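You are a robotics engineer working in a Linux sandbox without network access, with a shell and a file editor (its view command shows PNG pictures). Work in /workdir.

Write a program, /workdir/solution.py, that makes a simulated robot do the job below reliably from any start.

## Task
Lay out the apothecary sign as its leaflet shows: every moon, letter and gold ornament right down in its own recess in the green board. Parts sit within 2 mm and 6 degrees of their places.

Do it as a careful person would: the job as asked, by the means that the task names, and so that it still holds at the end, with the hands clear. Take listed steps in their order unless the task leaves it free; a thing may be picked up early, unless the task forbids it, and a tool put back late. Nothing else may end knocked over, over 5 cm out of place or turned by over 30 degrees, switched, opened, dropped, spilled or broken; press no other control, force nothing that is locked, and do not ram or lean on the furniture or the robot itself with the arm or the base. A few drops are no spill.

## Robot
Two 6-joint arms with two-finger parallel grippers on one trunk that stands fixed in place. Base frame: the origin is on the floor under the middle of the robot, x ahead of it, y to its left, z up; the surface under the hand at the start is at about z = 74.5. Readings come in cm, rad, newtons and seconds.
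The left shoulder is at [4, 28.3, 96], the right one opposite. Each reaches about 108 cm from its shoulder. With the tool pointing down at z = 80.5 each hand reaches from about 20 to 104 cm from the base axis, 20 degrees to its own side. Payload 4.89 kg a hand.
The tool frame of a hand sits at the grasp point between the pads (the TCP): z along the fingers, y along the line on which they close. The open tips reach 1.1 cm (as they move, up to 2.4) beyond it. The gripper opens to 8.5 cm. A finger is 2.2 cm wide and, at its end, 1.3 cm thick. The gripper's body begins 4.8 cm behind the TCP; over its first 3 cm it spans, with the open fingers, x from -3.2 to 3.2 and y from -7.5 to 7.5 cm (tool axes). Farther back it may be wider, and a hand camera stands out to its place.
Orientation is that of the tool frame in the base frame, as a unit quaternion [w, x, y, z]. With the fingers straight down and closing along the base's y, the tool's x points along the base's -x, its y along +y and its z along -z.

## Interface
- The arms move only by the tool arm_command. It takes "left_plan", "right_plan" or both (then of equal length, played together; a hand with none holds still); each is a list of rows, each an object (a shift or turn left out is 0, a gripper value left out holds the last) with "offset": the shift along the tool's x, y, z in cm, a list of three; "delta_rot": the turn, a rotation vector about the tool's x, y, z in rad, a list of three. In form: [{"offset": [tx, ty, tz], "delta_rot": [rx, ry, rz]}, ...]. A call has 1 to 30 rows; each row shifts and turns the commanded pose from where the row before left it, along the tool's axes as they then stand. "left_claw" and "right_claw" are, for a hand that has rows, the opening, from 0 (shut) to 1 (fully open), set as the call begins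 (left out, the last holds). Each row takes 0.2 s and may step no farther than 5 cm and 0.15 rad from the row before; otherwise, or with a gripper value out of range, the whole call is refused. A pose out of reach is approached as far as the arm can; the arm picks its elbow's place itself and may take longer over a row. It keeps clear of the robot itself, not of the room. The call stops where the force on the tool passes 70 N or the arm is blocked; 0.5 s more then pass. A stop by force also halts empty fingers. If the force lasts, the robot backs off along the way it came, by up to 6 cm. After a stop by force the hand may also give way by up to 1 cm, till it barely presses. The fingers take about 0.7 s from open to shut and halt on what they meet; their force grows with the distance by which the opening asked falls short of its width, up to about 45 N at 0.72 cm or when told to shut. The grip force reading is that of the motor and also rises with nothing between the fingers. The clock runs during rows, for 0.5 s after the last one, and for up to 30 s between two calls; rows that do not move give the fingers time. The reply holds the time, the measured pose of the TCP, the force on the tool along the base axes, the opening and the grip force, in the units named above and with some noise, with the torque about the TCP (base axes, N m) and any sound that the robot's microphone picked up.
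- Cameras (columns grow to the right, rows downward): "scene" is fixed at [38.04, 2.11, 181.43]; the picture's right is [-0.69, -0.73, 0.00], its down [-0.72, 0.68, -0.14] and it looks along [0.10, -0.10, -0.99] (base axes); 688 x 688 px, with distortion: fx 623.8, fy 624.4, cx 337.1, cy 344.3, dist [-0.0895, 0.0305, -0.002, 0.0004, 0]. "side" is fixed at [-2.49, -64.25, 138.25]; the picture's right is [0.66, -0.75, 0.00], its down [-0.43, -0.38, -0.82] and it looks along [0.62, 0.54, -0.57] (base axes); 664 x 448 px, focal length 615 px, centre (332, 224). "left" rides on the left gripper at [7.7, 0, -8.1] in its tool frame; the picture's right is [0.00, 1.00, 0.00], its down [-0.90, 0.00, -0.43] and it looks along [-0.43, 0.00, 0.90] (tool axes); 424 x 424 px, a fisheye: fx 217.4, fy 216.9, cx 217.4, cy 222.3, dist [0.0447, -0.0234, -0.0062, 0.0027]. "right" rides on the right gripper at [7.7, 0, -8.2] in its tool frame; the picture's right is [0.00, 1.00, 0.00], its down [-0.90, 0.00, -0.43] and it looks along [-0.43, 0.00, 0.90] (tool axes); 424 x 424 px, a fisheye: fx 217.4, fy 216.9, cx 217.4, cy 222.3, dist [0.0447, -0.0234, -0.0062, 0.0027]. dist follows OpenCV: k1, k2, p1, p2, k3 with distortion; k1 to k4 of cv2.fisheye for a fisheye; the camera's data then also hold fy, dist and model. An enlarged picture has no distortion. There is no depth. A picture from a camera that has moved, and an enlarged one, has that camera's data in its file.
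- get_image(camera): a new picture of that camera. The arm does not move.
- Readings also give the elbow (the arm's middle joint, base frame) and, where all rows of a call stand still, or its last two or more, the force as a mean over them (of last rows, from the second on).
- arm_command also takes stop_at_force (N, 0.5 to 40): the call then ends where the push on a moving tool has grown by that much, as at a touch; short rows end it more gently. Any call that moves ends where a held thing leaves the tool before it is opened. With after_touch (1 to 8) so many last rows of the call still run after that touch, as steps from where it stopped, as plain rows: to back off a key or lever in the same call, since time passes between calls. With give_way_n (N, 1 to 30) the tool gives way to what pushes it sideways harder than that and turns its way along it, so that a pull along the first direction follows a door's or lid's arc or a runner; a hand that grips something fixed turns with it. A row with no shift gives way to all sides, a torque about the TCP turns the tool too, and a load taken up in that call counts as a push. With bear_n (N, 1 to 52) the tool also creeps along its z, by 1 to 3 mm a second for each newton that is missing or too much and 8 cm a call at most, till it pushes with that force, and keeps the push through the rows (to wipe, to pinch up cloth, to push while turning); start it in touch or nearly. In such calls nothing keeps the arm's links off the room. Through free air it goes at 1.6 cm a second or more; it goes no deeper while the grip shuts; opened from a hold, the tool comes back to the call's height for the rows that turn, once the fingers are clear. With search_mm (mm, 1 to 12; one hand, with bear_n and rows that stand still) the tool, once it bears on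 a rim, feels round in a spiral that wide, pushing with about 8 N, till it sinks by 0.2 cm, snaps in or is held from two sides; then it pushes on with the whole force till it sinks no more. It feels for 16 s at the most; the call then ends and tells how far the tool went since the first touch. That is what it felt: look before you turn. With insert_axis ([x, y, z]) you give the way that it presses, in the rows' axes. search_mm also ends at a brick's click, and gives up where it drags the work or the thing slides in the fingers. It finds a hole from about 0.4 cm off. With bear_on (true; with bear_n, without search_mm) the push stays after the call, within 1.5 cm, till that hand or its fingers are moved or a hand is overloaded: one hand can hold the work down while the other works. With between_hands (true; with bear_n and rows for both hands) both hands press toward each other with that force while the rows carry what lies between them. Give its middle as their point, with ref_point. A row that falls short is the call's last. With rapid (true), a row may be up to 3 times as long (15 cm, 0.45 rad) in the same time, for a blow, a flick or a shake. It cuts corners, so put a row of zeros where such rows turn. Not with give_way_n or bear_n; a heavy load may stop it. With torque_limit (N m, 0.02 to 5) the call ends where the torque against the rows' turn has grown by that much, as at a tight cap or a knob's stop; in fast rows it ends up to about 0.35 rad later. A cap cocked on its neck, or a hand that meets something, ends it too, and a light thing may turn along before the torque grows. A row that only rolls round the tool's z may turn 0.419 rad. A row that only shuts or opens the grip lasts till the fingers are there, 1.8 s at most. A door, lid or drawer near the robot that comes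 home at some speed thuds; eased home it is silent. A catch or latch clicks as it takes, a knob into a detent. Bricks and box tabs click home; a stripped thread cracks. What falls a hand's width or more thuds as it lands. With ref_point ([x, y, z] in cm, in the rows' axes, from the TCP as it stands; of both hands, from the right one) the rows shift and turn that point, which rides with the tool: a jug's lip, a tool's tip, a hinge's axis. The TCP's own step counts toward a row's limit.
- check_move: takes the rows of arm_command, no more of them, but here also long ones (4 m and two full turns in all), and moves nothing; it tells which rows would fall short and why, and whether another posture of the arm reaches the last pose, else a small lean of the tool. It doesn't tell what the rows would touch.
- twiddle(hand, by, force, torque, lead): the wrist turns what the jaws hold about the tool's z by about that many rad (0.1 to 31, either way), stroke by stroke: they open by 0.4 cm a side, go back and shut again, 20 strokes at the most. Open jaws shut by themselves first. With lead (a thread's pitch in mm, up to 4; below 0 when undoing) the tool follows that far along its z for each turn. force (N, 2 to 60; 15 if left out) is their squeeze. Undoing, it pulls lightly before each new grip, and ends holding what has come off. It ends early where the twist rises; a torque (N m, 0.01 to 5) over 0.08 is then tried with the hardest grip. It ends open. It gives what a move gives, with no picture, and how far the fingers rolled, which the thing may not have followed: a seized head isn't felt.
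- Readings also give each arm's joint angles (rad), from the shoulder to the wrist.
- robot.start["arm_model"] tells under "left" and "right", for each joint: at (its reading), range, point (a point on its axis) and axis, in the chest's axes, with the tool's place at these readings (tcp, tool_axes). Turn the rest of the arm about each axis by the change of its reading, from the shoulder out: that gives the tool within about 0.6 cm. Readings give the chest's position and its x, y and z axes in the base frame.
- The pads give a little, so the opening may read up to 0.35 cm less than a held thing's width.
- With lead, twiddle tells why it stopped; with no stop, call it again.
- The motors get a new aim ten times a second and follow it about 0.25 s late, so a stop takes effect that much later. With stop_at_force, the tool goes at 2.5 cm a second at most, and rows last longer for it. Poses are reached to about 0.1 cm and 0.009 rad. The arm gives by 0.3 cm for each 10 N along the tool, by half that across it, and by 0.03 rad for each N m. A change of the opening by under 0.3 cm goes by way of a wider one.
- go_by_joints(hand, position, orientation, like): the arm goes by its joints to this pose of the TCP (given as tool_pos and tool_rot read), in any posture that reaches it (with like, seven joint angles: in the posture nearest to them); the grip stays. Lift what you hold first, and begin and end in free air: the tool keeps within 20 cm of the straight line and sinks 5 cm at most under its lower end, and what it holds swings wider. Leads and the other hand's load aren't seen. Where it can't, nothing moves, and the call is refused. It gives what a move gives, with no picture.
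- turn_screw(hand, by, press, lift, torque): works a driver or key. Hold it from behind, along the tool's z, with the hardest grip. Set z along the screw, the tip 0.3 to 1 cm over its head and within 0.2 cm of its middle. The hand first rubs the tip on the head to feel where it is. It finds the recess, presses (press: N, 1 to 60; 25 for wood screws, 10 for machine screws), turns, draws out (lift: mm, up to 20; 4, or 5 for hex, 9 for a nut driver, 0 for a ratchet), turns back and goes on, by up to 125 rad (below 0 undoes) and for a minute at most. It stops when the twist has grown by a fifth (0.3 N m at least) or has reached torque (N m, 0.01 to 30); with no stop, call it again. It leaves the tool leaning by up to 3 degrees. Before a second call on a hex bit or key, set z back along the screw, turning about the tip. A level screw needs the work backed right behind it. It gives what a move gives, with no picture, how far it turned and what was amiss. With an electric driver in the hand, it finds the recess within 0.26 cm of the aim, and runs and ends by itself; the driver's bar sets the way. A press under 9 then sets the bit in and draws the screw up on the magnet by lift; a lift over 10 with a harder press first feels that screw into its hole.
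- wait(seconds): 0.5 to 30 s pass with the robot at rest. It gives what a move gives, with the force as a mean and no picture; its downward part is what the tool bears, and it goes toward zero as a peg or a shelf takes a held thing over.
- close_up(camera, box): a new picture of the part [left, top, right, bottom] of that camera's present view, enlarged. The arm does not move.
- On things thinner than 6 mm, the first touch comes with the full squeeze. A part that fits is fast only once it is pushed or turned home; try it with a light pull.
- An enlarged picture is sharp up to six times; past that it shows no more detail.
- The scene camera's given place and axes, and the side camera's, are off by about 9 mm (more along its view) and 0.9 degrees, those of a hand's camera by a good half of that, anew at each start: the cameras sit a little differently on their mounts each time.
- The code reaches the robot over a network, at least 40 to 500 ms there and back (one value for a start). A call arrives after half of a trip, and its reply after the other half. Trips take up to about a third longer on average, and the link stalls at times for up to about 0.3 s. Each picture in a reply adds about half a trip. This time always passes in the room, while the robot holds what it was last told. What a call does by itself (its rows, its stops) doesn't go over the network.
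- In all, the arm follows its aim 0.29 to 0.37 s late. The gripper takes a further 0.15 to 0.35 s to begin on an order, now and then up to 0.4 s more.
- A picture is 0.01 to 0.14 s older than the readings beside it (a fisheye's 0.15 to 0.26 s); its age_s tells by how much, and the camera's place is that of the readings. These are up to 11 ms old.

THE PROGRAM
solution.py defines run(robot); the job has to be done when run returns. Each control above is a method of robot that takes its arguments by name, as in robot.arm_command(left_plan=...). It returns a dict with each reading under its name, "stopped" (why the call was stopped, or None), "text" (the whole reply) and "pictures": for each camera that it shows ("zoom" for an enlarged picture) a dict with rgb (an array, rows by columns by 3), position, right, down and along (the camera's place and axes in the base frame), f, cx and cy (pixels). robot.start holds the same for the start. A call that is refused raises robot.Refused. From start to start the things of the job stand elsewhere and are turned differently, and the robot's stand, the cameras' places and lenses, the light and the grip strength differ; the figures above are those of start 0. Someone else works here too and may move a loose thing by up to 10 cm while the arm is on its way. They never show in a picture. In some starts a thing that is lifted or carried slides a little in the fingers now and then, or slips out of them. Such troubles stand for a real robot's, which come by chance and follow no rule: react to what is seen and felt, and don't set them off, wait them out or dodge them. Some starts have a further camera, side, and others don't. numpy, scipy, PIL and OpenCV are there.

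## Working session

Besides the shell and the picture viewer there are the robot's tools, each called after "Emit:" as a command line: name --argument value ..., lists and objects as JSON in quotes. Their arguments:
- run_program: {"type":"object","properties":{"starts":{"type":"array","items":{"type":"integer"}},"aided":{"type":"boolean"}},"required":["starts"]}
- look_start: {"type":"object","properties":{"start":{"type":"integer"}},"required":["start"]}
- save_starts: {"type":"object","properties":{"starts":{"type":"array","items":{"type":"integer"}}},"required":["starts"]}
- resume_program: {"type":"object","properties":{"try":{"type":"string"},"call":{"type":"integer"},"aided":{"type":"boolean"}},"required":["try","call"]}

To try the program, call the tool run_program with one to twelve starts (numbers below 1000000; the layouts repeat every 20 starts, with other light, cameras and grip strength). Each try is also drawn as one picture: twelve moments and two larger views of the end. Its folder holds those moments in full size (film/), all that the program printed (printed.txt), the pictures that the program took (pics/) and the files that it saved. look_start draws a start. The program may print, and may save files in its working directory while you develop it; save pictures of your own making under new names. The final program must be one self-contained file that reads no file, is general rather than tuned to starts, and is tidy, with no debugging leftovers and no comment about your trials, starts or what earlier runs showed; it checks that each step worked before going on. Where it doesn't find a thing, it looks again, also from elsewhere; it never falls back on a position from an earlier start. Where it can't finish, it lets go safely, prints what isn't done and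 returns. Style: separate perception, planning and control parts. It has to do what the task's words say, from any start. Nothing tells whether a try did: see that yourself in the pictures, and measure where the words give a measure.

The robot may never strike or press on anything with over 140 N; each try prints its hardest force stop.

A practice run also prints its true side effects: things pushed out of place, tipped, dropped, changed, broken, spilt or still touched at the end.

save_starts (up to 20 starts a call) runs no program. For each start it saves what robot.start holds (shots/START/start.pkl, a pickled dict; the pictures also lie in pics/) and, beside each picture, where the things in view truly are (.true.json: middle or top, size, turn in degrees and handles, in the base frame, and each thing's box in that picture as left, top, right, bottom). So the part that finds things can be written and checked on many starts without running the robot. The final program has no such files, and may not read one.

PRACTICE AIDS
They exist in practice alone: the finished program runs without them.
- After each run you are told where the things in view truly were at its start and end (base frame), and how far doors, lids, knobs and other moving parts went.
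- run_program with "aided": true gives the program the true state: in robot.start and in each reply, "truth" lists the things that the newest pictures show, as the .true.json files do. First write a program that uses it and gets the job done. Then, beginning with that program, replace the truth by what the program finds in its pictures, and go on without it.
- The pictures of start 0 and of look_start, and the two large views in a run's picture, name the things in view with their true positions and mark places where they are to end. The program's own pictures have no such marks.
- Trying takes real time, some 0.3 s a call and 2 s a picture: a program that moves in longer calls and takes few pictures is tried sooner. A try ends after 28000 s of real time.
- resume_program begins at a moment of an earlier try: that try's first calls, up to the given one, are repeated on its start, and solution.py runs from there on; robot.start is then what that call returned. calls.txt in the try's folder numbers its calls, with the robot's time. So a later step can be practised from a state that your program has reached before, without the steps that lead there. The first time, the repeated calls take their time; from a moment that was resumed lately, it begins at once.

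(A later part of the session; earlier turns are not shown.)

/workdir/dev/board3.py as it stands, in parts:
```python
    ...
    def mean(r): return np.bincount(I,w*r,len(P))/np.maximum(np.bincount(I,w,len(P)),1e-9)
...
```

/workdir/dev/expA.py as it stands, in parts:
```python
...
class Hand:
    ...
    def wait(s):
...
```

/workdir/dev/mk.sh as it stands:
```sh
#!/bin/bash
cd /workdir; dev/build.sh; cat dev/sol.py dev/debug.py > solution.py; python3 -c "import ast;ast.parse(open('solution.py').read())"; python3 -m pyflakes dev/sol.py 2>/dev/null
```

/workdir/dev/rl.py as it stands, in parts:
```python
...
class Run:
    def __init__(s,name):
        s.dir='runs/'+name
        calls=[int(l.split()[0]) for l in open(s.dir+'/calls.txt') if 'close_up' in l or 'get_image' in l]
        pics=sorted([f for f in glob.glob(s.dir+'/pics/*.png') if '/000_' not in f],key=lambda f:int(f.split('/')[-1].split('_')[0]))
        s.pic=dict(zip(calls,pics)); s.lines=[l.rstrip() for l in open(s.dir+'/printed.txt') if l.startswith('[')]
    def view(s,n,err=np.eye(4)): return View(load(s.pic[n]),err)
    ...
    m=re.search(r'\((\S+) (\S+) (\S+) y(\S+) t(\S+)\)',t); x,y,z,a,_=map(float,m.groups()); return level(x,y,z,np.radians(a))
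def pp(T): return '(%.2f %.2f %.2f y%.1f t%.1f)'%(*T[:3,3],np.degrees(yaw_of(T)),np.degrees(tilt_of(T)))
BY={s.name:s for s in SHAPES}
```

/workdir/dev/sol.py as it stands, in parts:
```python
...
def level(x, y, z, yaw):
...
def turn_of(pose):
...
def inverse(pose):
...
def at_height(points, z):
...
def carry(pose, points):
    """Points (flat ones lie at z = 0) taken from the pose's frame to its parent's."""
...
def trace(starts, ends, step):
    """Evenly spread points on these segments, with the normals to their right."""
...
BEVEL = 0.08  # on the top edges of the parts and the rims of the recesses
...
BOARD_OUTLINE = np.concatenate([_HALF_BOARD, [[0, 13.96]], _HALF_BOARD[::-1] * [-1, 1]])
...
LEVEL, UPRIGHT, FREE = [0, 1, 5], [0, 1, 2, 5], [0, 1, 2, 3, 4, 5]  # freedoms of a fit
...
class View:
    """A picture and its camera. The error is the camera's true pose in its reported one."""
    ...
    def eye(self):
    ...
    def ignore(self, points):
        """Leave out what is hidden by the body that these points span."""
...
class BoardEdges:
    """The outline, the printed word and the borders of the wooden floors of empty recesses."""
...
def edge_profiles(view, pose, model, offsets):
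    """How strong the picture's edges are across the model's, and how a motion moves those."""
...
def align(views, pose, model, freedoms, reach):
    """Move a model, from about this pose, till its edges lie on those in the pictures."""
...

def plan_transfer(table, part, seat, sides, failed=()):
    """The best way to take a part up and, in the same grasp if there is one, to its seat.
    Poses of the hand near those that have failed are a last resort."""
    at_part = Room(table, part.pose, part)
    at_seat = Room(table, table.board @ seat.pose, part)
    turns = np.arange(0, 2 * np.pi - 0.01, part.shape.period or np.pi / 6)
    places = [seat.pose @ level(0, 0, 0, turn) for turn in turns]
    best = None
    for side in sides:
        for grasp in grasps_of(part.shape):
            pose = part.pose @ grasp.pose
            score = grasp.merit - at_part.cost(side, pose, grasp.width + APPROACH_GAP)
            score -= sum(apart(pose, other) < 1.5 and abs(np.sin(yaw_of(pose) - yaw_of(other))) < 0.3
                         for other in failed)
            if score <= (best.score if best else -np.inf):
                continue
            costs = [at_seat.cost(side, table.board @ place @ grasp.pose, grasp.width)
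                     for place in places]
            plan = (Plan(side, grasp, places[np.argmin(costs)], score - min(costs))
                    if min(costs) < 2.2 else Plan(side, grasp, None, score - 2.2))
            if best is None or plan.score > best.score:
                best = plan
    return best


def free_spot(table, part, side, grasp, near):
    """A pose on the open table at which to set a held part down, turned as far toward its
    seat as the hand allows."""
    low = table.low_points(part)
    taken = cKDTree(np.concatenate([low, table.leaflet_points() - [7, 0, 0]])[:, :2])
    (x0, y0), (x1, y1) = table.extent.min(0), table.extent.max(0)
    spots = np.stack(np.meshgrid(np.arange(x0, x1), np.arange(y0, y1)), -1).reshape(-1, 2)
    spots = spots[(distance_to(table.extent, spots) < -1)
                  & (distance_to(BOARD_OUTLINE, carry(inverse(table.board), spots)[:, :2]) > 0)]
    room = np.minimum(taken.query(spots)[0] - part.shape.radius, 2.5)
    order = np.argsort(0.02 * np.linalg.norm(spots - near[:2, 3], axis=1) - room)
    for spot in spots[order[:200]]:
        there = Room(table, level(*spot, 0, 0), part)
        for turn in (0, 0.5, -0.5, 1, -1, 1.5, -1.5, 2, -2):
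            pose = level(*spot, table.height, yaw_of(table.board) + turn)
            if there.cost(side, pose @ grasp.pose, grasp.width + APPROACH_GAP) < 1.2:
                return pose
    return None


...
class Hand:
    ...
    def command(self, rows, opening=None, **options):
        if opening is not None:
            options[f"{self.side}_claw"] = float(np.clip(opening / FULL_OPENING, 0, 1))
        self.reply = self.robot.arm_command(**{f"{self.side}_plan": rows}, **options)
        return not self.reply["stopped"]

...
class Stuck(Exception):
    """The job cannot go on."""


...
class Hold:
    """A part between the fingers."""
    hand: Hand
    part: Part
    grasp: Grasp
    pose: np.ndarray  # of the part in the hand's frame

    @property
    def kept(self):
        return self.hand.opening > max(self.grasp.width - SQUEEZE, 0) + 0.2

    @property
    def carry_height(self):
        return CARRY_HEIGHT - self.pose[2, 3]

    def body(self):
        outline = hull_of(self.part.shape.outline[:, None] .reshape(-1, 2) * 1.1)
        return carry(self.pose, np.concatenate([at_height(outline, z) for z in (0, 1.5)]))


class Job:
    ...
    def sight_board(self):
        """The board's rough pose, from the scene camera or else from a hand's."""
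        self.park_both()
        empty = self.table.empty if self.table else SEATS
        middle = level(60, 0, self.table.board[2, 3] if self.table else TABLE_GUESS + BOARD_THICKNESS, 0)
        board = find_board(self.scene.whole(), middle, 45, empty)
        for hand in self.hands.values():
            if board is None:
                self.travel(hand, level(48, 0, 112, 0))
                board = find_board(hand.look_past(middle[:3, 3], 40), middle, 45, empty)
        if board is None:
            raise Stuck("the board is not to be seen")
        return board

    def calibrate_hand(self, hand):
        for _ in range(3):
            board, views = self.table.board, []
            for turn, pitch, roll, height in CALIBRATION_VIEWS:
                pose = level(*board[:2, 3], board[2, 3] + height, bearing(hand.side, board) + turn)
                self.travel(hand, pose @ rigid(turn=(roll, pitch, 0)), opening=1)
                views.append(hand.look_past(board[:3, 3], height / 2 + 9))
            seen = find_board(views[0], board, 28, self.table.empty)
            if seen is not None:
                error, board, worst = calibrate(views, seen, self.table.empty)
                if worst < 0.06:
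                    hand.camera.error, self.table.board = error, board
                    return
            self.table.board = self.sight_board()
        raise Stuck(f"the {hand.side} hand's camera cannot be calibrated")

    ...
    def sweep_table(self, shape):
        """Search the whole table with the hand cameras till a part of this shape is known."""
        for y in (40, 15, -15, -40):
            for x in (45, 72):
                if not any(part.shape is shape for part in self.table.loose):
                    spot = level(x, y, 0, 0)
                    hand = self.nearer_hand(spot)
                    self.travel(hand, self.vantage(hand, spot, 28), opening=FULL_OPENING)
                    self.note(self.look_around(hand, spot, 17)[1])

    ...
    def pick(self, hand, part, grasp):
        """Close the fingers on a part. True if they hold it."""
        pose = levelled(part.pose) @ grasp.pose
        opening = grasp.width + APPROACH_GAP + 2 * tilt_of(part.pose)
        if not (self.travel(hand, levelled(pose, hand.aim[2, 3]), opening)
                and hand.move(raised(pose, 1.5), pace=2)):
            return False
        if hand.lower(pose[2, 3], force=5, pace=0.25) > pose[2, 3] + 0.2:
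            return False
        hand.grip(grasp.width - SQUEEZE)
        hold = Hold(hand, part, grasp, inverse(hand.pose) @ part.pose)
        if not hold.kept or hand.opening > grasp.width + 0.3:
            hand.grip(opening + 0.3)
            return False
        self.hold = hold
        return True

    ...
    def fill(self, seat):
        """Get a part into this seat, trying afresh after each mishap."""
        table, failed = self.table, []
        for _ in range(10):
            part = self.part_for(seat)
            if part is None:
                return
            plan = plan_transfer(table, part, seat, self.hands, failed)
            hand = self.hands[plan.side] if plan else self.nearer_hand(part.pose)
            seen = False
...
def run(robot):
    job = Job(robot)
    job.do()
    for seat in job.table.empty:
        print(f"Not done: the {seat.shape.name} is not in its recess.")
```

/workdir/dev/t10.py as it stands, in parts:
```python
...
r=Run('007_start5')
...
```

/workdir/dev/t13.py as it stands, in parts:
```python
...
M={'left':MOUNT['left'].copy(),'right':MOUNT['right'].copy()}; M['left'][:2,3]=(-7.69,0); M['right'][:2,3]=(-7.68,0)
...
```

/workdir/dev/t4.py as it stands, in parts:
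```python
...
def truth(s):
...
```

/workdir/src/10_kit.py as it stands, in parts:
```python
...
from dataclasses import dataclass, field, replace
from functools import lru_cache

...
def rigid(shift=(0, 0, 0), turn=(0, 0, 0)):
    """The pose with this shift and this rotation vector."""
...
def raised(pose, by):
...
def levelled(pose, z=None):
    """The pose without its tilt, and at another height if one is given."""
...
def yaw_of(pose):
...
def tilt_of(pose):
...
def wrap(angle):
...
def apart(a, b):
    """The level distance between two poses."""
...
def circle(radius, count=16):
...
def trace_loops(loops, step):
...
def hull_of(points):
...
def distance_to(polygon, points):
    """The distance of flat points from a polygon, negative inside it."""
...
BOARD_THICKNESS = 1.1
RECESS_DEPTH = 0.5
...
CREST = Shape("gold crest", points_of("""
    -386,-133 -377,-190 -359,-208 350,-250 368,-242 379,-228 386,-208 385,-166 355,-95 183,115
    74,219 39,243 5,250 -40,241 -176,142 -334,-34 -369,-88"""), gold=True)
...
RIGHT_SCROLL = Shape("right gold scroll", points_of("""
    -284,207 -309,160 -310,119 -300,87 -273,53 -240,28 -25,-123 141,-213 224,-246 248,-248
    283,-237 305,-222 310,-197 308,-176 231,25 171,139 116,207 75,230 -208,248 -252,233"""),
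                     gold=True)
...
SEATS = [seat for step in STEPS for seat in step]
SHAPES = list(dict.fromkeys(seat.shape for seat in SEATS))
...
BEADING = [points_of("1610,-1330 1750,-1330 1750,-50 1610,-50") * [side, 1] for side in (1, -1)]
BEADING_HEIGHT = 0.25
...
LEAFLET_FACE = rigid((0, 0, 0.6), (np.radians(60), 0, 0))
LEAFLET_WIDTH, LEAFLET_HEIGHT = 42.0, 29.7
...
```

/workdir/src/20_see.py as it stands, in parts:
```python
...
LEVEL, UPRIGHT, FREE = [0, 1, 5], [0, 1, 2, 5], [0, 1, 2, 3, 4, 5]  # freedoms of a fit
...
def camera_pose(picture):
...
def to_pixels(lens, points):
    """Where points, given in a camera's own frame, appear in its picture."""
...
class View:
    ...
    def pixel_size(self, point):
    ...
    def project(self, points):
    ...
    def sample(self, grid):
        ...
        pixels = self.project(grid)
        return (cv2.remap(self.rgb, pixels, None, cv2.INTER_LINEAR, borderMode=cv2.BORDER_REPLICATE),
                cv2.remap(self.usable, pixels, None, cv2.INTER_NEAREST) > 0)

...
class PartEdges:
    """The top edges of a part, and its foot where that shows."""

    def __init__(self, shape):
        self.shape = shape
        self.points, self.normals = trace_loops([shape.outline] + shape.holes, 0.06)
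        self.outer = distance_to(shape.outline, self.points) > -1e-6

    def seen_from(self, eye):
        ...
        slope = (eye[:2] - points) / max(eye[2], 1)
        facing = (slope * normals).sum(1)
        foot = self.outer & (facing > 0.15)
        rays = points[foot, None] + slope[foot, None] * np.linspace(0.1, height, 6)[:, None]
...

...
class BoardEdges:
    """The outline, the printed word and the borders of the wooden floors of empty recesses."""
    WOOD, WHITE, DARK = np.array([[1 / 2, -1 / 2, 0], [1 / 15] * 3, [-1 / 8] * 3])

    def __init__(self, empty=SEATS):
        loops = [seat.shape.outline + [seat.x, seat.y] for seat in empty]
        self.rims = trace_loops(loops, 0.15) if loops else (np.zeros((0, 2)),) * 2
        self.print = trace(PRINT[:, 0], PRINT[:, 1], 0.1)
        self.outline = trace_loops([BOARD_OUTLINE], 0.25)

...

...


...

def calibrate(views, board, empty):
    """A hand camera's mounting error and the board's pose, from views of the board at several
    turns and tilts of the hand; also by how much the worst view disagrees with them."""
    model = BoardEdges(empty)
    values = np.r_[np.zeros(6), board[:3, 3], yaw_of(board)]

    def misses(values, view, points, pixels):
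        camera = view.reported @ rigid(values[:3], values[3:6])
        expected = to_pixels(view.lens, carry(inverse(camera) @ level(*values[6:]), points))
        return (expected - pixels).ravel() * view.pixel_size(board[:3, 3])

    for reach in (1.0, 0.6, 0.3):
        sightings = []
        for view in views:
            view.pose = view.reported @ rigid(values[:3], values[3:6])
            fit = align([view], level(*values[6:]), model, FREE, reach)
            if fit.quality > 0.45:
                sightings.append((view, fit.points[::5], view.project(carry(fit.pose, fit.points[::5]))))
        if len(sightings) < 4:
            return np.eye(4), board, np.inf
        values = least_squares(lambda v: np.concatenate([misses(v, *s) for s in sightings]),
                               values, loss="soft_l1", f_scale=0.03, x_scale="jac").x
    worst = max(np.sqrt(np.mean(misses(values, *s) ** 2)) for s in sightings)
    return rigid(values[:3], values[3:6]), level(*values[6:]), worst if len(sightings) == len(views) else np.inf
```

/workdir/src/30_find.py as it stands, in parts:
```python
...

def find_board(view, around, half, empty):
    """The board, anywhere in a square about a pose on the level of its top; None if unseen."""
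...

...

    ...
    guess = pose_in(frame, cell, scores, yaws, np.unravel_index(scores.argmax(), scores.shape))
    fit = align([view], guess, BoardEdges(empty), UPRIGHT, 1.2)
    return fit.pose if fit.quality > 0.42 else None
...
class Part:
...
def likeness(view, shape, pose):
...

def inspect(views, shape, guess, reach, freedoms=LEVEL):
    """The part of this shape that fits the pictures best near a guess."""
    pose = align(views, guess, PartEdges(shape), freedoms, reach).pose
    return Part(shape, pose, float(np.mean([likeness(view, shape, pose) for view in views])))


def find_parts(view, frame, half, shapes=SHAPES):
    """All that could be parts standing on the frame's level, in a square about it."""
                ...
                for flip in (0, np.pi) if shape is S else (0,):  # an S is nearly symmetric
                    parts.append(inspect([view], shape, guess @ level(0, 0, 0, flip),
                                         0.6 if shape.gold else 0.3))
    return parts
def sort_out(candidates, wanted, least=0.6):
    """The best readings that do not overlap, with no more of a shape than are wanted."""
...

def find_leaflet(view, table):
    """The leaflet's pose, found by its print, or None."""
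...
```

```bash
cd /workdir; cat > dev/t17.py <<'E'
from t13 import *
from t6 import V
np.set_printoptions(suppress=True,precision=3,linewidth=200)
B0=level(66.6,-2.415,75.62,-np.pi/2)
# outline residuals per side, from grid + cal views
class Out:
    def __init__(s,a,b): s.p,s.n=trace(a[None],b[None],0.1)
    def seen_from(s,eye):
        k=((eye[:2]-s.p)*s.n).sum(1)<0; return at_height(s.p[k],-BEVEL),s.n[k],np.repeat([BoardEdges.DARK],k.sum(),0)
    tones=staticmethod(BoardEdges.tones)
W=[View(v,E4[v['side']]) for v in V if v['tag'] in('cal','grid')]
off=np.linspace(-.4,.4,41)
for a,b in zip(BOARD_OUTLINE,np.roll(BOARD_OUTLINE,-1,0)):
    R=[]
    for v in W:
        try: p,resp,_=edge_profiles(v,B0,Out(a,b),off)
        except Exception: continue
        if len(p)>4: R.append((off[(resp**3).mean(0).argmax()],resp.max(1).mean()))
    R=np.array(R); print(a,len(R),np.percentile(R[:,0],[20,50,80]) if len(R) else '',R[:,1].mean().round(2) if len(R) else '')
for side,ns in(('left',(6,8,10,12,14,16)),('right',(19,21,23,25,27,29))):
    for n in ns:
        v=r.view(n,E4[side]); H=v.reported@inverse(M[side]); wide=2.1
        v.ignore(carry(H,[(x,y*s,z) for s in(1,-1) for x,y,z in((-1.4,wide,-2.7),(-2.2,wide+3,1),(-3.5,7.5,4.8),(3.5,7.5,4.8),(1.4,wide,-2.7))]))
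        f=align([v],B0,BoardEdges(),FREE,0.4); d=inverse(B0)@f.pose; print(side,n,d[:3,3],turn_of(d)*57.3,round(f.quality,2),len(f.points))
E
timeout 500 python3 dev/t17.py 2>&1 | grep -v Warn
```

```text
[ 18.   -14.04] 3 [0.024 0.06  0.192] 0.73
[18.   -0.04] 2 [0.02 0.02 0.02] 0.63
[17.2  1.2] 0  
[15.8  1.6] 1 [0.3 0.3 0.3] 0.58
[15.28  3.81] 1 [0.3 0.3 0.3] 0.59
[14.03  6.  ] 3 [0.108 0.24  0.276] 0.71
[12.57  6.74] 3 [0.124 0.28  0.304] 0.68
[11.01  8.62] 1 [0.3 0.3 0.3] 0.68
[8.8  9.58] 1 [0.24 0.24 0.24] 0.7
[6.18 9.6 ] 1 [0.3 0.3 0.3] 0.67
[5.07 9.97] 1 [-0.02 -0.02 -0.02] 0.66
[ 4.03 11.59] 2 [0.32 0.32 0.32] 0.64
[ 2.04 12.57] 1 [0.34 0.34 0.34] 0.63
[ 0.   13.96] 1 [0.02 0.02 0.02] 0.73
[-2.04 12.57] 2 [0.028 0.07  0.112] 0.73
[-4.03 11.59] 1 [-0.02 -0.02 -0.02] 0.79
[-5.07  9.97] 1 [0.28 0.28 0.28] 0.7
[-6.18  9.6 ] 1 [0.2 0.2 0.2] 0.75
[-8.8   9.58] 1 [-0.02 -0.02 -0.02] 0.77
[-11.01   8.62] 2 [0. 0. 0.] 0.8
[-12.57   6.74] 3 [-0.032 -0.02   0.028] 0.8
[-14.03   6.  ] 0  
[-15.28   3.81] 0  
[-15.8   1.6] 0  
[-17.2   1.2] 2 [-0.016 -0.01  -0.004] 0.82
[-18.    -0.04] 2 [-0.032 -0.02  -0.008] 0.83
[-18.   -14.04] 4 [-0.028 -0.02  -0.012] 0.7
left 6 [-0.006  0.013 -0.042] [-0.036  0.02  -0.021] 0.82 2240
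left 8 [0.008 0.013 0.004] [-0.09  -0.055 -0.021] 0.79 1523
left 10 [ 0.006 -0.03   0.023] [ 0.038  0.064 -0.011] 0.81 1715
left 12 [ 0.025 -0.02  -0.026] [-0.131 -0.054 -0.062] 0.79 2302
left 14 [ 0.002 -0.034 -0.057] [-0.208  0.216 -0.022] 0.84 1998
left 16 [-0.011 -0.027 -0.003] [ 0.015 -0.037  0.024] 0.83 1292
right 19 [0.03  0.027 0.019] [-0.113 -0.057 -0.083] 0.81 2181
right 21 [0.044 0.036 0.043] [-0.016  0.114 -0.116] 0.8 1245
right 23 [0.009 0.04  0.038] [ 0.013  0.043 -0.01 ] 0.79 1190
right 25 [ 0.085 -0.013  0.008] [-0.236  0.037 -0.089] 0.78 2333
right 27 [ 0.054  0.005 -0.021] [-0.18   0.063 -0.047] 0.81 2015
right 29 [ 0.031  0.003 -0.017] [-0.013  0.04  -0.064] 0.81 1385
```

```bash
cd /workdir; cp -r src /tmp/src_v1; python3 - <<'E'
import re
def sub(f,a,b):
    s=open(f).read(); assert s.count(a)==1,(f,a,s.count(a)); open(f,'w').write(s.replace(a,b))
f='src/20_see.py'
sub(f,'''    """The top edges of a part, and its foot where that shows."""

    def __init__(self, shape):
        self.shape = shape
        self.points, self.normals = trace_loops([shape.outline] + shape.holes, 0.06)
        self.outer = distance_to(shape.outline, self.points) > -1e-6
''','''    """The top edges of a part and, unless a recess may hide it, its foot."""

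    def __init__(self, shape, foot=True):
        self.shape = shape
        self.points, self.normals = trace_loops([shape.outline] + shape.holes, 0.06)
        self.footed = foot & (distance_to(shape.outline, self.points) > -1e-6)
''')
sub(f,"foot = self.outer & (facing > 0.15)","foot = self.footed & (facing > 0.15)")
sub(f,'''    """The outline, the printed word and the borders of the wooden floors of empty recesses."""''',
'''    """The printed word and the borders of the wooden floors of empty recesses. The outline,
    which shadows blur, is for rough work."""''')
sub(f,'''    def __init__(self, empty=SEATS):
''','''    def __init__(self, empty, outline=False):
''')
sub(f,"self.outline = trace_loops([BOARD_OUTLINE], 0.25)","self.outline = trace_loops([BOARD_OUTLINE], 0.25) if outline else (np.zeros((0, 2)),) * 2")
sub(f,'''        return (cv2.remap(self.rgb, pixels, None, cv2.INTER_LINEAR, borderMode=cv2.BORDER_REPLICATE),
                cv2.remap(self.usable, pixels, None, cv2.INTER_NEAREST) > 0)''',
'''        colours = cv2.remap(self.rgb, pixels, None, cv2.INTER_LINEAR, None, cv2.BORDER_REPLICATE)
        return colours, cv2.remap(self.usable, pixels, None, cv2.INTER_NEAREST) > 0''')
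s=open(f).read(); s=s[:s.index('def calibrate(')]+'''def calibrate(views, board, empty):
    """A hand camera's mounting error and the board's pose, from views of the board at several
    turns and tilts of the hand; also by how much the worst view disagrees with them."""
    model = BoardEdges(empty)
    values = np.r_[np.zeros(6), board[:3, 3], yaw_of(board)]

    def misses(values, view, points, pixels):
        camera = view.reported @ rigid(values[:3], values[3:6])
        expected = to_pixels(view.lens, carry(inverse(camera) @ level(*values[6:]), points))
        return (expected - pixels).ravel() * view.pixel_size(board[:3, 3])

    for reach in (1.0, 0.6, 0.3):
        sightings = []
        for view in views:
            view.pose = view.reported @ rigid(values[:3], values[3:6])
            fit = align([view], level(*values[6:]), model, FREE, reach)
            if fit.quality > 0.45:
                points = fit.points[::5]
                sightings.append((view, points, view.project(carry(fit.pose, points))))
        if len(sightings) < 3:
            break
        values = least_squares(lambda v: np.concatenate([misses(v, *s) for s in sightings]),
                               values, loss="soft_l1", f_scale=0.03, x_scale="jac").x
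    spreads = [np.sqrt(np.mean(misses(values, *sighting) ** 2)) for sighting in sightings]
    worst = max(spreads) if len(sightings) == len(views) else np.inf
    return rigid(values[:3], values[3:6]), level(*values[6:]), worst
'''; open(f,'w').write(s)

f='src/30_find.py'
sub(f,"fit = align([view], guess, BoardEdges(empty), UPRIGHT, 1.2)","fit = align([view], guess, BoardEdges(empty, outline=True), UPRIGHT, 1.2)")
sub(f,'''def inspect(views, shape, guess, reach, freedoms=LEVEL):
    """The part of this shape that fits the pictures best near a guess."""
    pose = align(views, guess, PartEdges(shape), freedoms, reach).pose
    return Part(shape, pose, float(np.mean([likeness(view, shape, pose) for view in views])))
''','''def inspect(view, shape, guess, reach, foot=True):
    """The part of this shape that fits the picture best, near a guess and on its level."""
    pose = align([view], guess, PartEdges(shape, foot), LEVEL, reach).pose
    return Part(shape, pose, likeness(view, shape, pose))


def triangulate(views, shape, guess, reach):
    """The same with any height and tilt, from pictures that were taken from several sides."""
    pose = align(views, guess, PartEdges(shape, foot=False), FREE, reach).pose
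    return Part(shape, pose, min(likeness(view, shape, pose) for view in views))
''')
sub(f,'''                    parts.append(inspect([view], shape, guess @ level(0, 0, 0, flip),
                                         0.6 if shape.gold else 0.3))''','''                    turned = guess @ level(0, 0, 0, flip)
                    parts.append(inspect(view, shape, turned, 0.6 if shape.gold else 0.3))''')
E
cat > src/40_plan.py <<'E'

# ======================================================================================
# Planning. A hand's frame is at its grasp point, with z up the fingers, y along the line
# on which they close, and the camera on the side of -x.
# ======================================================================================

SHOULDERS = {"left": np.array([4, 28.3]), "right": np.array([4, -28.3])}
REACH = 92  # of a hand that points down, from the middle of its range
RANGE_MIDDLES = {"left": np.array([4, 42, 70]), "right": np.array([4, -42, 70])}
TWIST_LIMIT = 2.8  # of a hand's yaw from the direction of its arm
FULL_OPENING = 8.5
PAD_WIDTH, FINGER_THICKNESS = 2.2, 1.3
APPROACH_GAP = 0.4  # the least by which the fingers open wider than a part to take it
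RELEASE_GAP = 0.32  # and by how much to leave it in its recess
# Height of the fingertips over a part's underside, how deep they take it into its recess,
# and the cost. Held high, it lets the fingertips' taper pass a close neighbour.
GRASP_LEVELS = [(0.55, 0.38, 0), (0.78, 0.25, 1)]
SET_ASIDE_COST = 2.5


@dataclass
class Table:
    """What is known of the things on the table."""
    board: np.ndarray
    leaflet: np.ndarray = None
    loose: list = field(default_factory=list)
    filled: list = field(default_factory=list)
    extent: np.ndarray = None  # a polygon that is surely on the table

    @property
    def height(self):
        return self.board[2, 3] - BOARD_THICKNESS

    @property
    def empty(self):
        return [seat for seat in SEATS if seat not in self.filled]

    @property
    def parts(self):
        return self.loose + [Part(seat.shape, self.board @ seat.pose) for seat in self.filled]

    def on_board(self, part):
        points = carry(inverse(self.board), part.outline())[:, :2]
        return distance_to(BOARD_OUTLINE, points).min() < -0.3

    def lies_flat(self, part):
        """Whether a part rests on the table itself."""
        return abs(part.pose[2, 3] - self.height) < 0.15 and not self.on_board(part)

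    def holds(self, seat, part):
        """Whether a part is right down in this seat, as its height and tilt show."""
        miss = inverse(self.board @ seat.pose) @ part.pose
        laps = 2 * np.pi / part.shape.period if part.shape.period else 0
        return (part.shape is seat.shape and apart(miss, np.eye(4)) < 0.4
                and abs(wrap(laps * yaw_of(miss))) <= 0.15 * laps and -0.3 < miss[2, 3] < 0.14
                and (part.shape.gold or tilt_of(miss) < 0.08))

    def note(self, sightings):
        """Take sightings of parts on the table into what is known; gives the known parts."""
        wanted, noted = [seat.shape for seat in self.empty], []
        for seen in sort_out([part for part in sightings if self.lies_flat(part)], wanted, 0.72):
            twins = [part for part in self.loose if part.shape is seen.shape]
            known = min((part for part in twins if part not in noted), default=None,
                        key=lambda part: apart(part.pose, seen.pose))
            if known is None or (apart(known.pose, seen.pose) > 12
                                 and len(twins) < wanted.count(seen.shape)):
                self.loose.append(known := seen)
            known.pose = seen.pose
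            noted.append(known)
        return noted

    def leaflet_points(self):
        if self.leaflet is None:
            return np.zeros((0, 3))
        face = np.meshgrid(np.linspace(-0.5, 0.5, 43) * LEAFLET_WIDTH,
                           np.linspace(0, LEAFLET_HEIGHT, 30))
        return carry(self.leaflet @ LEAFLET_FACE, np.stack(face, -1).reshape(-1, 2))

    def low_points(self, without):
        """Points on the top edges of the board and of all parts but one."""
        points = [part.outline() + [0, 0, part.shape.top - BEVEL]
                  for part in self.parts if part is not without]
        points.append(carry(self.board, trace_loops([BOARD_OUTLINE], 0.25)[0]))
        points.append(carry(self.board, at_height(trace_loops(BEADING, 0.25)[0], BEADING_HEIGHT)))
        return np.concatenate(points)


def tip_depth(opening):
    """How far the fingertips reach past the grasp point; they swing on a linkage."""
    return np.sqrt(5.715 ** 2 - (opening / 2 - 0.49) ** 2) - 3.27


def hand_blocks(opening, load):
    """The hand as blocks that rise without end: x from, x to, |y| from, |y| to, lowest z."""
    pad, half, tip = PAD_WIDTH / 2, opening / 2, -tip_depth(opening)
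    blocks = [[-pad, pad, half, half + 1.1, tip],  # fingertips
              [-pad, pad, half, half + FINGER_THICKNESS, tip + 0.3],  # fingers
              [-1.9, 1.9, half, half + 4, tip + 3],  # linkage
              [-3.2, 3.2, 0, min(half + 5, 7.5), 4.8],  # body
              [-10.5, 0, 0, 3, 6],  # camera
              [-6, 6, 0, 6, 12]]  # wrist
    return np.array(blocks + [[-load, load, 0, load, tip - 1]] * (load > 0))


def clearance(pose, opening, points, load=0):
    """The least level gap between these points and the hand, as it comes down to this pose
    with a load of this radius."""
    x, y, z = carry(inverse(pose), points).T[:, :, None]
    x0, x1, y0, y1, lowest = hand_blocks(opening, load).T
    dx, dy = np.maximum(x0 - x, x - x1), np.maximum(y0 - abs(y), abs(y) - y1)
    gaps = np.hypot(np.maximum(dx, 0), np.maximum(dy, 0)) + np.minimum(np.maximum(dx, dy), 0)
    return float(gaps[z > lowest - 0.05].min(initial=10))


def bearing(side, pose):
    x, y = pose[:2, 3] - SHOULDERS[side]
    return np.arctan2(y, x)


def twist(side, pose):
    return wrap(yaw_of(pose) - bearing(side, pose))


def stretch(side, pose):
    return float(np.linalg.norm(pose[:3, 3] - RANGE_MIDDLES[side]))


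def reaches(side, pose):
    return stretch(side, pose) < REACH and abs(twist(side, pose)) < TWIST_LIMIT


@dataclass(eq=False)
class Grasp:
    pose: np.ndarray  # the hand in the part's frame
    width: float
    depth: float  # to which the part can be taken into its recess
    merit: float


def pad_contact(x, y, middle, half):
    """Where two pads of this half width touch an outline: the lower and upper y, the lever
    with which they resist a turn of the part, and the x at which they bear."""
    between = abs(x - middle) < half
    x, y = x[between], y[between]
    lower, upper = x[y < y.min() + 0.025], x[y > y.max() - 0.025]
    lever = min(lower.max() - upper.min(), upper.max() - lower.min())
    bearing_at = (max(lower.min(), upper.min()) + min(lower.max(), upper.max())) / 2
    return y.min(), y.max(), lever, bearing_at


@lru_cache(None)
def grasps_of(shape):
    """The grasps from above in which a part stays as it lay, also if the aim is a little off."""
    points = trace_loops([shape.outline], 0.02)[0]
    moments = cv2.moments(np.float32(shape.outline))
    centre = np.array([moments["m10"], moments["m01"]]) / moments["m00"]
    grasps = []
    for yaw in np.radians(np.arange(0, 180, 2 if shape.period else 10)):
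        back = level(0, 0, 0, -yaw)
        x, y, _ = carry(back, points).T
        balance = carry(back, centre)[0]
        for middle in 0.15 * (np.round(balance / 0.15) + np.arange(-8, 9)):
            narrow, true, wide = (pad_contact(x, y, middle, PAD_WIDTH / 2 + error)
                                  for error in (-0.2, 0, 0.2))
            low, high, _, bearing_at = true
            slope = (wide[1] - wide[0] - narrow[1] + narrow[0]) / 0.4
            merit = (min(narrow[2], wide[2], 0.9) - 0.5 * slope
                     - 0.25 * abs(bearing_at - balance) - 0.15 * abs(middle - bearing_at))
            if merit > 0.15 and high - low < 7:
                for (tips, depth, cost), flip in product(GRASP_LEVELS, (0, np.pi)):
                    pose = level(middle, (low + high) / 2, tips + tip_depth(high - low), flip)
                    grasps.append(Grasp(inverse(back) @ pose, high - low, depth, merit - cost))
    return sorted(grasps, key=lambda grasp: -grasp.merit)


class Room:
    """Rates poses of a hand near one spot by the room that is left around it."""

    def __init__(self, table, spot, without):
        self.low, self.leaflet = (
            points[np.linalg.norm(points[:, :2] - spot[:2, 3], axis=1) < near]
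            for points, near in ((table.low_points(without), 8), (table.leaflet_points(), 15)))

    def gap(self, pose, opening):
        return min(clearance(pose, opening, self.low), clearance(pose, opening, self.leaflet) - 0.7)

    def cost(self, side, pose, opening):
        gap = self.gap(pose, opening) if reaches(side, pose) else 0
        if gap < 0.03:
            return np.inf
        return (2 * max(0.6 - gap, 0) + 0.1 * max(1.5 - gap, 0) + 0.02 * twist(side, pose) ** 2
                + 0.01 * stretch(side, pose))


@dataclass
class Plan:
    side: str
    grasp: Grasp
    opening: float  # with which to come down on the part
    place: np.ndarray  # the part's pose in the board's frame; None if it has to be set aside
    score: float


def plan_transfer(table, part, seat, sides, tried):
    """The best way to take a part up and, in the same grasp if there is one, to its seat.
    Grasps like those that have been tried in vain count for less."""
    at_part, at_seat = Room(table, part.pose, part), Room(table, table.board @ seat.pose, part)
    turns = np.arange(0, 2 * np.pi - 0.01, part.shape.period or np.pi / 6)
    places = [seat.pose @ level(0, 0, 0, turn) for turn in turns]
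    best = None
    for grasp, side in product(grasps_of(part.shape), sides):
        pose, opening = levelled(part.pose) @ grasp.pose, grasp.width + APPROACH_GAP
        alike = np.cos([yaw_of(grasp.pose) - yaw_of(other.pose) for other in tried])
        score = grasp.merit - at_part.cost(side, pose, opening) - np.sum(0.3 * alike ** 20 + 0.1 * alike)
        if score <= (best.score if best else -np.inf):
            continue
        released = raised(table.board, RECESS_DEPTH - grasp.depth)
        costs = [at_seat.cost(side, released @ place @ grasp.pose, grasp.width + RELEASE_GAP)
                 for place in places]
        score -= min(*costs, SET_ASIDE_COST)
        if best is None or score > best.score:
            opening += np.clip(at_part.gap(pose, opening) - 0.2, 0, 0.6 + 2 * tilt_of(part.pose))
            place = places[np.argmin(costs)] if min(costs) < SET_ASIDE_COST else None
            best = Plan(side, grasp, opening, place, score)
    return best


def free_spot(table, part, side, grasp, near):
    """A pose on the open table at which to set a held part down, turned as far toward its
    seat as the hand allows."""
    taken = np.concatenate([table.low_points(part), table.leaflet_points() - [7, 0, 0]])
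    (x0, y0), (x1, y1) = table.extent.min(0), table.extent.max(0)
    spots = np.stack(np.meshgrid(np.arange(x0, x1), np.arange(y0, y1)), -1).reshape(-1, 2)
    spots = spots[(distance_to(table.extent, spots) < -1)
                  & (distance_to(BOARD_OUTLINE, carry(inverse(table.board), spots)[:, :2]) > 0)]
    room = np.minimum(cKDTree(taken[:, :2]).query(spots)[0] - part.shape.radius, 2.5)
    order = np.argsort(0.02 * np.linalg.norm(spots - near[:2, 3], axis=1) - room)
    for spot in spots[order[room[order] > 0.3]]:
        there = Room(table, level(*spot, 0, 0), part)
        for turn in (0, 0.5, -0.5, 1, -1, 1.5, -1.5, 2, -2):
            pose = level(*spot, table.height, yaw_of(table.board) + turn)
            if there.cost(side, pose @ grasp.pose, grasp.width + 1) < 1.2:
                return pose
    return None


def between(side, start, goal, pace):
    """Poses in even steps to the goal, turning the way that keeps the twist within limits."""
    shift = goal[:3, 3] - start[:3, 3]
    turn = twist(side, goal) - twist(side, start) + wrap(bearing(side, goal) - bearing(side, start))
    tilt0, tilt1 = (turn_of(inverse(levelled(pose)) @ pose) for pose in (start, goal))
    angle = abs(turn) + np.linalg.norm(tilt1 - tilt0)
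    count = int(np.ceil(max(np.linalg.norm(shift) / pace, angle / 0.14, 1)))
    return [level(*(start[:3, 3] + share * shift), yaw_of(start) + share * turn)
            @ rigid(turn=tilt0 + share * (tilt1 - tilt0))
            for share in np.arange(1, count + 1) / count]


def route(table, side, start, goal, opening, load):
    """Stops on the way to a goal: straight there, or by a detour in front of the leaflet."""
    points, ways = table.leaflet_points(), []
    for back in (0, 4, 8, 14, 22):
        shift = rigid((-back, 0, 0))
        stops = [shift @ start, shift @ goal, goal] if back else [goal]
        gaps = np.array([clearance(pose, opening, points, load)
                         for a, b in zip([start] + stops, stops) for pose in between(side, a, b, 2)])
        ways.append((np.sum(np.maximum(2.5 - gaps, 0) ** 3) + 0.2 * back, stops))
        if gaps.min() > 2.5:
            break
    return min(ways, key=lambda way: way[0])[1]


def first_clear(table, side, poses, opening, load=0):
    """The first of these poses that is in reach and well clear of the leaflet, else the last."""
    points = table.leaflet_points()
    return next((pose for pose in poses
                 if reaches(side, pose) and clearance(pose, opening, points, load) > 2), poses[-1])


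def vantage(table, side, spot, height):
    """A pose from which to look down on a spot, drawn back as far as need be."""
    pose = level(*spot[:2, 3], table.height + height, bearing(side, spot))
    return first_clear(table, side, [pose @ rigid((-back, 0, 0)) for back in range(0, 30, 2)],
                       FULL_OPENING)
E
sed -i 's/^from functools import lru_cache/from functools import lru_cache\nfrom itertools import product/' src/10_kit.py
cat > src/50_control.py <<'E'

# ======================================================================================
# Control
# ======================================================================================

FLIP = rigid(turn=(0, np.pi, 0))  # from a hand's frame to its tool frame, and back
ROWS_PER_CALL = 30
POSE_SCATTER = 0.035  # with which the arm reaches a commanded pose


class Camera:
    def __init__(self, robot, name):
        self.robot, self.name = robot, name
        self.lens = robot.start["pictures"][name]
        self.error = np.eye(4)

    def whole(self):
        return View(self.robot.get_image(camera=self.name)["pictures"][self.name], self.error)

    def close_up(self, spot, radius, reported=None):
        """An enlarged view of a level disc; the whole view if the disc is out of it."""
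        pose = (camera_pose(self.lens) if reported is None else reported) @ self.error
        pixels = to_pixels(self.lens, carry(inverse(pose), spot + at_height(circle(radius), 0)))
        size = np.array(self.lens["rgb"].shape[1::-1])
        low, high = np.clip(pixels.min(0), 0, size), np.clip(pixels.max(0) + 1, 0, size)
        if (high - low).min() < 20:
            return self.whole()
        reply = self.robot.close_up(camera=self.name, box=[int(edge) for edge in (*low, *high)])
        return View(reply["pictures"]["zoom"], self.error)


class Hand:
    """One arm. Rows are relative to the commanded pose, which is followed here as the aim."""

    def __init__(self, robot, side):
        self.robot, self.side, self.reply = robot, side, robot.start
        self.bias = np.zeros(3)  # what the readings lack to agree with the pictures' data
        self.camera = Camera(robot, side)
        self.mount = inverse(self.pose) @ camera_pose(self.camera.lens)
        self.aim, self.aim_variance = self.pose, 0.2 ** 2

    def reading(self, name):
        return self.reply[f"{self.side}_{name}"]

    @property
    def pose(self):
        w, x, y, z = self.reading("tool_rot")
        turn = Rotation.from_quat([x, y, z, w]).as_rotvec()
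        return rigid(self.reading("tool_pos") + self.bias, turn) @ FLIP

    @property
    def opening(self):
        return float(self.reading("gripper_width"))

    @property
    def force(self):
        return np.array(self.reply.get(f"{self.side}_mean force", self.reading("ft_force")))

    def pose_in(self, view):
        """The pose as a picture's data give it, which is finer than the readings."""
        return view.reported @ inverse(self.mount)

    def learn_mount(self, poses, views):
        """Tell the camera's place from the readings' bias, by views at several turns."""
        cameras = [view.reported for view in views]
        terms = np.concatenate([np.c_[camera[:3, :3], -np.eye(3, 2)] for camera in cameras])
        gaps = np.concatenate([pose[:3, 3] - camera[:3, 3] for pose, camera in zip(poses, cameras)])
        solution = np.linalg.lstsq(terms, gaps, rcond=None)[0]
        turns = [(inverse(camera) @ pose)[:3, :3] for pose, camera in zip(poses, cameras)]
        self.mount = inverse(rigid(solution[:3], Rotation.from_matrix(turns).mean().as_rotvec()))
        self.bias[:2] += solution[3:]
        self.aim = rigid((*solution[3:], 0)) @ self.aim

    def look(self, spot, radius):
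        return self.camera.close_up(np.asarray(spot), radius, self.pose @ self.mount)

    def look_past(self, spot, radius, held=np.zeros((0, 3))):
        """A view without what the gripper, and points of a held part in its frame, hide."""
        view = self.look(spot, radius)
        wide = self.opening / 2 + FINGER_THICKNESS + 0.3
        corners = np.array([(-1.4, wide, -2.7), (1.4, wide, -2.7), (-2.2, wide + 3, 1),
                            (-3.5, 7.5, 4.8), (3.5, 7.5, 4.8)])
        view.ignore(carry(self.pose_in(view), np.concatenate([corners, corners * [1, -1, 1], held])))
        return view

    def command(self, rows, opening=None, **options):
        if opening is not None:
            options[f"{self.side}_claw"] = float(np.clip(opening / FULL_OPENING, 0, 1))
        self.reply = self.robot.arm_command(**{f"{self.side}_plan": rows}, **options)
        return not self.reply["stopped"]

    def follow(self, poses, opening=None, **options):
        """Go through these poses. True if nothing stopped the hand; it is at rest either way."""
        steps = [inverse(a @ FLIP) @ b @ FLIP for a, b in zip([self.aim] + poses, poses)]
        rows = [{"offset": step[:3, 3].tolist(), "delta_rot": turn_of(step).tolist()}
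                for step in steps]
        if all(self.command(rows[first:first + ROWS_PER_CALL], opening, **options)
               for first in range(0, len(rows), ROWS_PER_CALL)):
            return True
        self.reply = self.robot.wait(seconds=0.6)
        return False

    def move(self, *stops, pace=4.0, opening=None):
        """Go through free air, coming to rest at each stop. True if the hand got there."""
        poses = []
        for start, stop in zip((self.aim,) + stops, stops):
            poses += between(self.side, start, stop, pace) + [stop] * 2
        self.follow(poses, opening)
        miss = inverse(stops[-1]) @ self.pose
        if np.linalg.norm(miss[:3, 3]) > 0.5 or np.linalg.norm(turn_of(miss)) > 0.03:
            self.aim, self.aim_variance = self.pose, 0.1 ** 2
            return False
        self.aim_variance += (0.002 * apart(self.aim, stops[-1])) ** 2 + 0.01 ** 2
        trust = self.aim_variance / (self.aim_variance + POSE_SCATTER ** 2)
        self.aim = stops[-1] @ rigid(trust * miss[:3, 3], 0.25 * turn_of(miss))
        self.aim_variance *= 1 - trust
        return True

    def lower(self, z, force, pace):
        """Go straight down to a height, or till something resists. True if nothing did."""
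        goal = raised(self.aim, z - self.aim[2, 3])
        poses = between(self.side, self.aim, goal, pace) + [goal] * 3
        free = self.follow(poses, stop_at_force=force)
        self.aim = goal if free else raised(goal, self.pose[2, 3] - z)
        return free

    def rise(self, z):
        """Go straight up, if the hand is below this height. True if it got there."""
        return self.aim[2, 3] > z - 0.1 or self.move(raised(self.aim, z - self.aim[2, 3]), pace=1.5)

    def grip(self, opening):
        self.command([{}] * 6, opening)
E
cat > src/60_job.py <<'E'

# ======================================================================================
# The job
# ======================================================================================

TABLE_GUESS = 74.5
PARKING = {"left": level(28, 55, 100, 0), "right": level(28, -55, 100, 0)}
LOOK_HEIGHT = 10.0  # of the grasp point over the table, to look and to travel empty
CARRY_HEIGHT = 2.9  # of a carried part's underside over the table
SQUEEZE = 0.85  # by which the opening asked falls short of a part's width
# Turn, pitch, roll and height of the hand for the views that calibrate its camera.
CALIBRATION_VIEWS = [(0, 0, 0, 15), (1.9, 0, 0, 8), (0.7, 0.35, 0, 10), (0, -0.4, 0, 12),
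                     (-0.7, 0, 0.3, 11), (-1.9, 0, 0, 8)]
# Where, in the hand's frame, to feel for a recess when the rim gives no hint.
PROBES = 0.09 * np.array([(1, 0, 0), (-1, 0, 0), (0, 1, 0), (0, -1, 0), (0, 0, 0)])


class Stuck(Exception):
    """The job cannot go on."""


@dataclass
class Hold:
    """A part between the fingers."""
    hand: Hand
    part: Part
    grasp: Grasp
    pose: np.ndarray  # of the part in the hand's frame

    @property
    def kept(self):
        return self.hand.opening > self.grasp.width - 0.4

    def body(self):
        """Points that span the part, in the hand's frame."""
        outline = 1.1 * self.part.shape.outline
        return carry(self.pose, np.concatenate([at_height(outline, z) for z in (0, 1.5)]))

    def hand_for(self, pose, z):
        """The hand's pose that puts the part over this pose with its underside at this height."""
        return levelled(pose @ inverse(self.pose), z - self.pose[2, 3])


class Job:
    def __init__(self, robot):
        self.scene = Camera(robot, "scene")
        self.hands = {side: Hand(robot, side) for side in PARKING}
        self.table = Table(level(62, 0, TABLE_GUESS + BOARD_THICKNESS, -np.pi / 2))
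        self.hold = None

    # ---- Getting about -----------------------------------------------------------------

    def go(self, hand, goal, opening=None):
        """Go to a pose round the leaflet, rising before anything else."""
        load = self.hold.part.shape.radius if self.hold and self.hold.hand is hand else 0
        if not hand.rise(min(goal[2, 3], self.table.height + LOOK_HEIGHT)):
            return False
        stops = route(self.table, hand.side, hand.aim, goal, max(hand.opening, opening or 0), load)
        return hand.move(*stops, pace=2.5 if load else 4.0, opening=opening)

    def park(self, but=None):
        for hand in self.hands.values():
            if hand is not but and apart(hand.aim, PARKING[hand.side]) > 2:
                self.go(hand, PARKING[hand.side])

    def travel(self, hand, goal, opening=FULL_OPENING):
        """Take an empty hand to a pose, with the other one out of the way."""
        self.park(but=hand)
        return self.go(hand, goal, opening)

    def nearer_hand(self, pose):
        return self.hands[min(self.hands, key=lambda side: stretch(side, pose))]

    # ---- Finding the board and the leaflet, and calibrating the cameras ------------------

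    def sight_board(self):
        """Find the board roughly, with the scene camera or else with a hand's."""
        table = self.table
        self.park()
        middle = level(60, 0, table.board[2, 3], 0)
        whole = self.scene.whole()
        board = find_board(whole, middle, 45, table.empty)
        leaflet = find_leaflet(whole, table.height)
        table.leaflet = table.leaflet if leaflet is None else leaflet
        for hand in self.hands.values():
            if board is None:
                self.travel(hand, level(52, 0, 108, 0), opening=1)
                board = find_board(hand.look_past(middle[:3, 3], 35), middle, 45, table.empty)
        if board is None:
            raise Stuck("the board is not to be seen")
        table.board = levelled(board, middle[2, 3])

    def calibrate_hand(self, hand):
        """Find how a hand's camera sits; gives the board's pose as that camera sees it."""
        for _ in range(3):
            board, views, poses = self.table.board, [], []
            for turn, pitch, roll, height in CALIBRATION_VIEWS:
                pose = level(*board[:2, 3], board[2, 3] + height, bearing(hand.side, board) + turn)
                self.travel(hand, pose @ rigid(turn=(roll, pitch, 0)), opening=1)
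                views.append(hand.look_past(board[:3, 3], height / 2 + 9))
                poses.append(hand.pose)
            hand.learn_mount(poses, views)
            seen = find_board(views[0], board, 28, self.table.empty)
            if seen is not None:
                error, board, worst = calibrate(views, seen, self.table.empty)
                if worst < 0.06:
                    hand.camera.error = error
                    return board
            self.sight_board()
        raise Stuck(f"the {hand.side} hand's camera cannot be calibrated")

    def calibrate_cameras(self):
        table = self.table
        boards = [self.calibrate_hand(hand) for hand in self.hands.values()]
        table.board = levelled(boards[-1], np.mean([board[2, 3] for board in boards]))
        for hand, board in zip(self.hands.values(), boards):  # make both agree on its height
            camera = raised(hand.mount @ hand.camera.error, table.board[2, 3] - board[2, 3])
            hand.camera.error = inverse(hand.mount) @ camera
        self.park()
        view = self.scene.close_up(table.board[:3, 3], 22)
        seen = find_board(view, table.board, 24, table.empty)
        if seen is not None and apart(seen, table.board) < 4:
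            seen = align([view], seen, BoardEdges(table.empty), FREE, 0.4).pose
            self.scene.error = inverse(view.reported) @ table.board @ inverse(seen) @ view.pose

    # ---- Finding the parts -------------------------------------------------------------

    def survey(self):
        """Find the board, the leaflet and the parts on the table with the scene camera."""
        table, found = self.table, []
        self.sight_board()
        for x, y in product((45, 79), (-45, -15, 15, 45)):
            view = self.scene.close_up(np.array([x, y, table.height + 1]), 26)
            found += find_parts(view, level(x, y, table.height, 0), 17)
        table.loose = sort_out(filter(table.lies_flat, found), [s.shape for s in table.empty], 0.6)
        known = [part.outline() for part in table.loose] + [carry(table.board, BOARD_OUTLINE)]
        known += [] if table.extent is None else [at_height(table.extent, 0)]
        table.extent = hull_of(np.concatenate(known)[:, :2])

    def look_twice(self, hand, part):
        """Two close views of a part, from where the hand is and from a step aside."""
        spot, radius = part.pose[:3, 3] + [0, 0, 1], part.shape.radius + 2
        first = hand.look(spot, radius)
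        steps = [hand.aim @ rigid((x, y, 0)) for x, y in ((8, 0), (3, 8), (3, -8), (-3, 8), (-7, 0))]
        self.travel(hand, first_clear(self.table, hand.side, steps, FULL_OPENING))
        return [first, hand.look(spot, radius)]

    def measure(self, hand, part):
        """Update the pose of a part that may lie raised or tilted. True if it is there."""
        views = self.look_twice(hand, part)
        best = triangulate(views, part.shape, part.pose, 0.5)
        for height in (0, 0.6, 1.2, 1.8) if best.likeness < 0.68 else ():
            frame = level(*part.pose[:2, 3], self.table.height + height, 0)
            readings = [triangulate(views, part.shape, seen.pose, 0.6)
                        for seen in find_parts(views[1], frame, 1.5, [part.shape])]
            best = max(readings + [best], key=lambda reading: reading.likeness)
        if best.likeness > 0.55:
            part.pose = best.pose
        return best.likeness > 0.55

    def spot_part(self, hand, part, around, half):
        """Look for a part in a square about a pose. True if it is there; its pose is then new."""
        table = self.table
        view = hand.look(np.r_[around[:2, 3], table.height + 1], half + 3)
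        found = find_parts(view, level(*around[:2, 3], table.height, 0), half)
        if part in table.note(found):
            return True
        found = [seen for seen in found if seen.shape is part.shape]
        found += find_parts(view, level(*around[:2, 3], table.board[2, 3], 0), half, [part.shape])
        found = [seen for seen in found
                 if all(apart(seen.pose, other.pose) > 1 for other in table.parts if other is not part)]
        for seen in sort_out(found, [part.shape] * 2, 0.33):
            self.travel(hand, vantage(table, hand.side, seen.pose, LOOK_HEIGHT))
            if self.measure(hand, seen):
                part.pose = seen.pose
                return True
        return False

    def locate(self, hand, part, near_view):
        """Look for a part where it should be, then around there; forget it if it is gone."""
        far_view = vantage(self.table, hand.side, part.pose, 24)
        for pose, half in ((near_view, 5), (far_view, 14)):
            self.travel(hand, pose)
            if self.spot_part(hand, part, part.pose, half):
                return True
        self.table.loose.remove(part)
        return False

    def sweep_table(self, shape):
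        """Search the whole table with the hand cameras till a part of this shape is known."""
        table = self.table
        for y, x in product((0, 24, 48, -24, -48), (52, 74)):
            part = Part(shape, level(x, y, table.height, 0))
            hand = self.nearer_hand(part.pose)
            self.travel(hand, vantage(table, hand.side, part.pose, 24))
            if self.spot_part(hand, part, part.pose, 14):
                table.loose.append(part)
            if any(known.shape is shape for known in table.loose):
                return

    def part_for(self, seat):
        """A loose part for this seat: one that lies on the board, else the nearest."""
        table = self.table
        for search in (lambda: None, self.survey, lambda: self.sweep_table(seat.shape)):
            search()
            parts = [part for part in table.loose if part.shape is seat.shape]
            if parts:
                return min(parts, key=lambda part: (not table.on_board(part),
                                                    apart(part.pose, table.board @ seat.pose)))
        return None

    # ---- Handling a part ---------------------------------------------------------------

    def pick(self, hand, part, plan):
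        """Close the fingers on a part. True if they hold it."""
        grasp = plan.grasp
        pose = levelled(part.pose) @ grasp.pose
        if (self.travel(hand, levelled(pose, self.table.height + LOOK_HEIGHT), plan.opening)
                and hand.move(raised(pose, 1.5), pace=2) and hand.lower(pose[2, 3], 4, pace=0.25)):
            hand.grip(grasp.width - SQUEEZE)
            held = inverse(hand.pose) @ part.pose
            held = rigid((0, -(held @ grasp.pose)[1, 3], 0)) @ held  # the pads centre it
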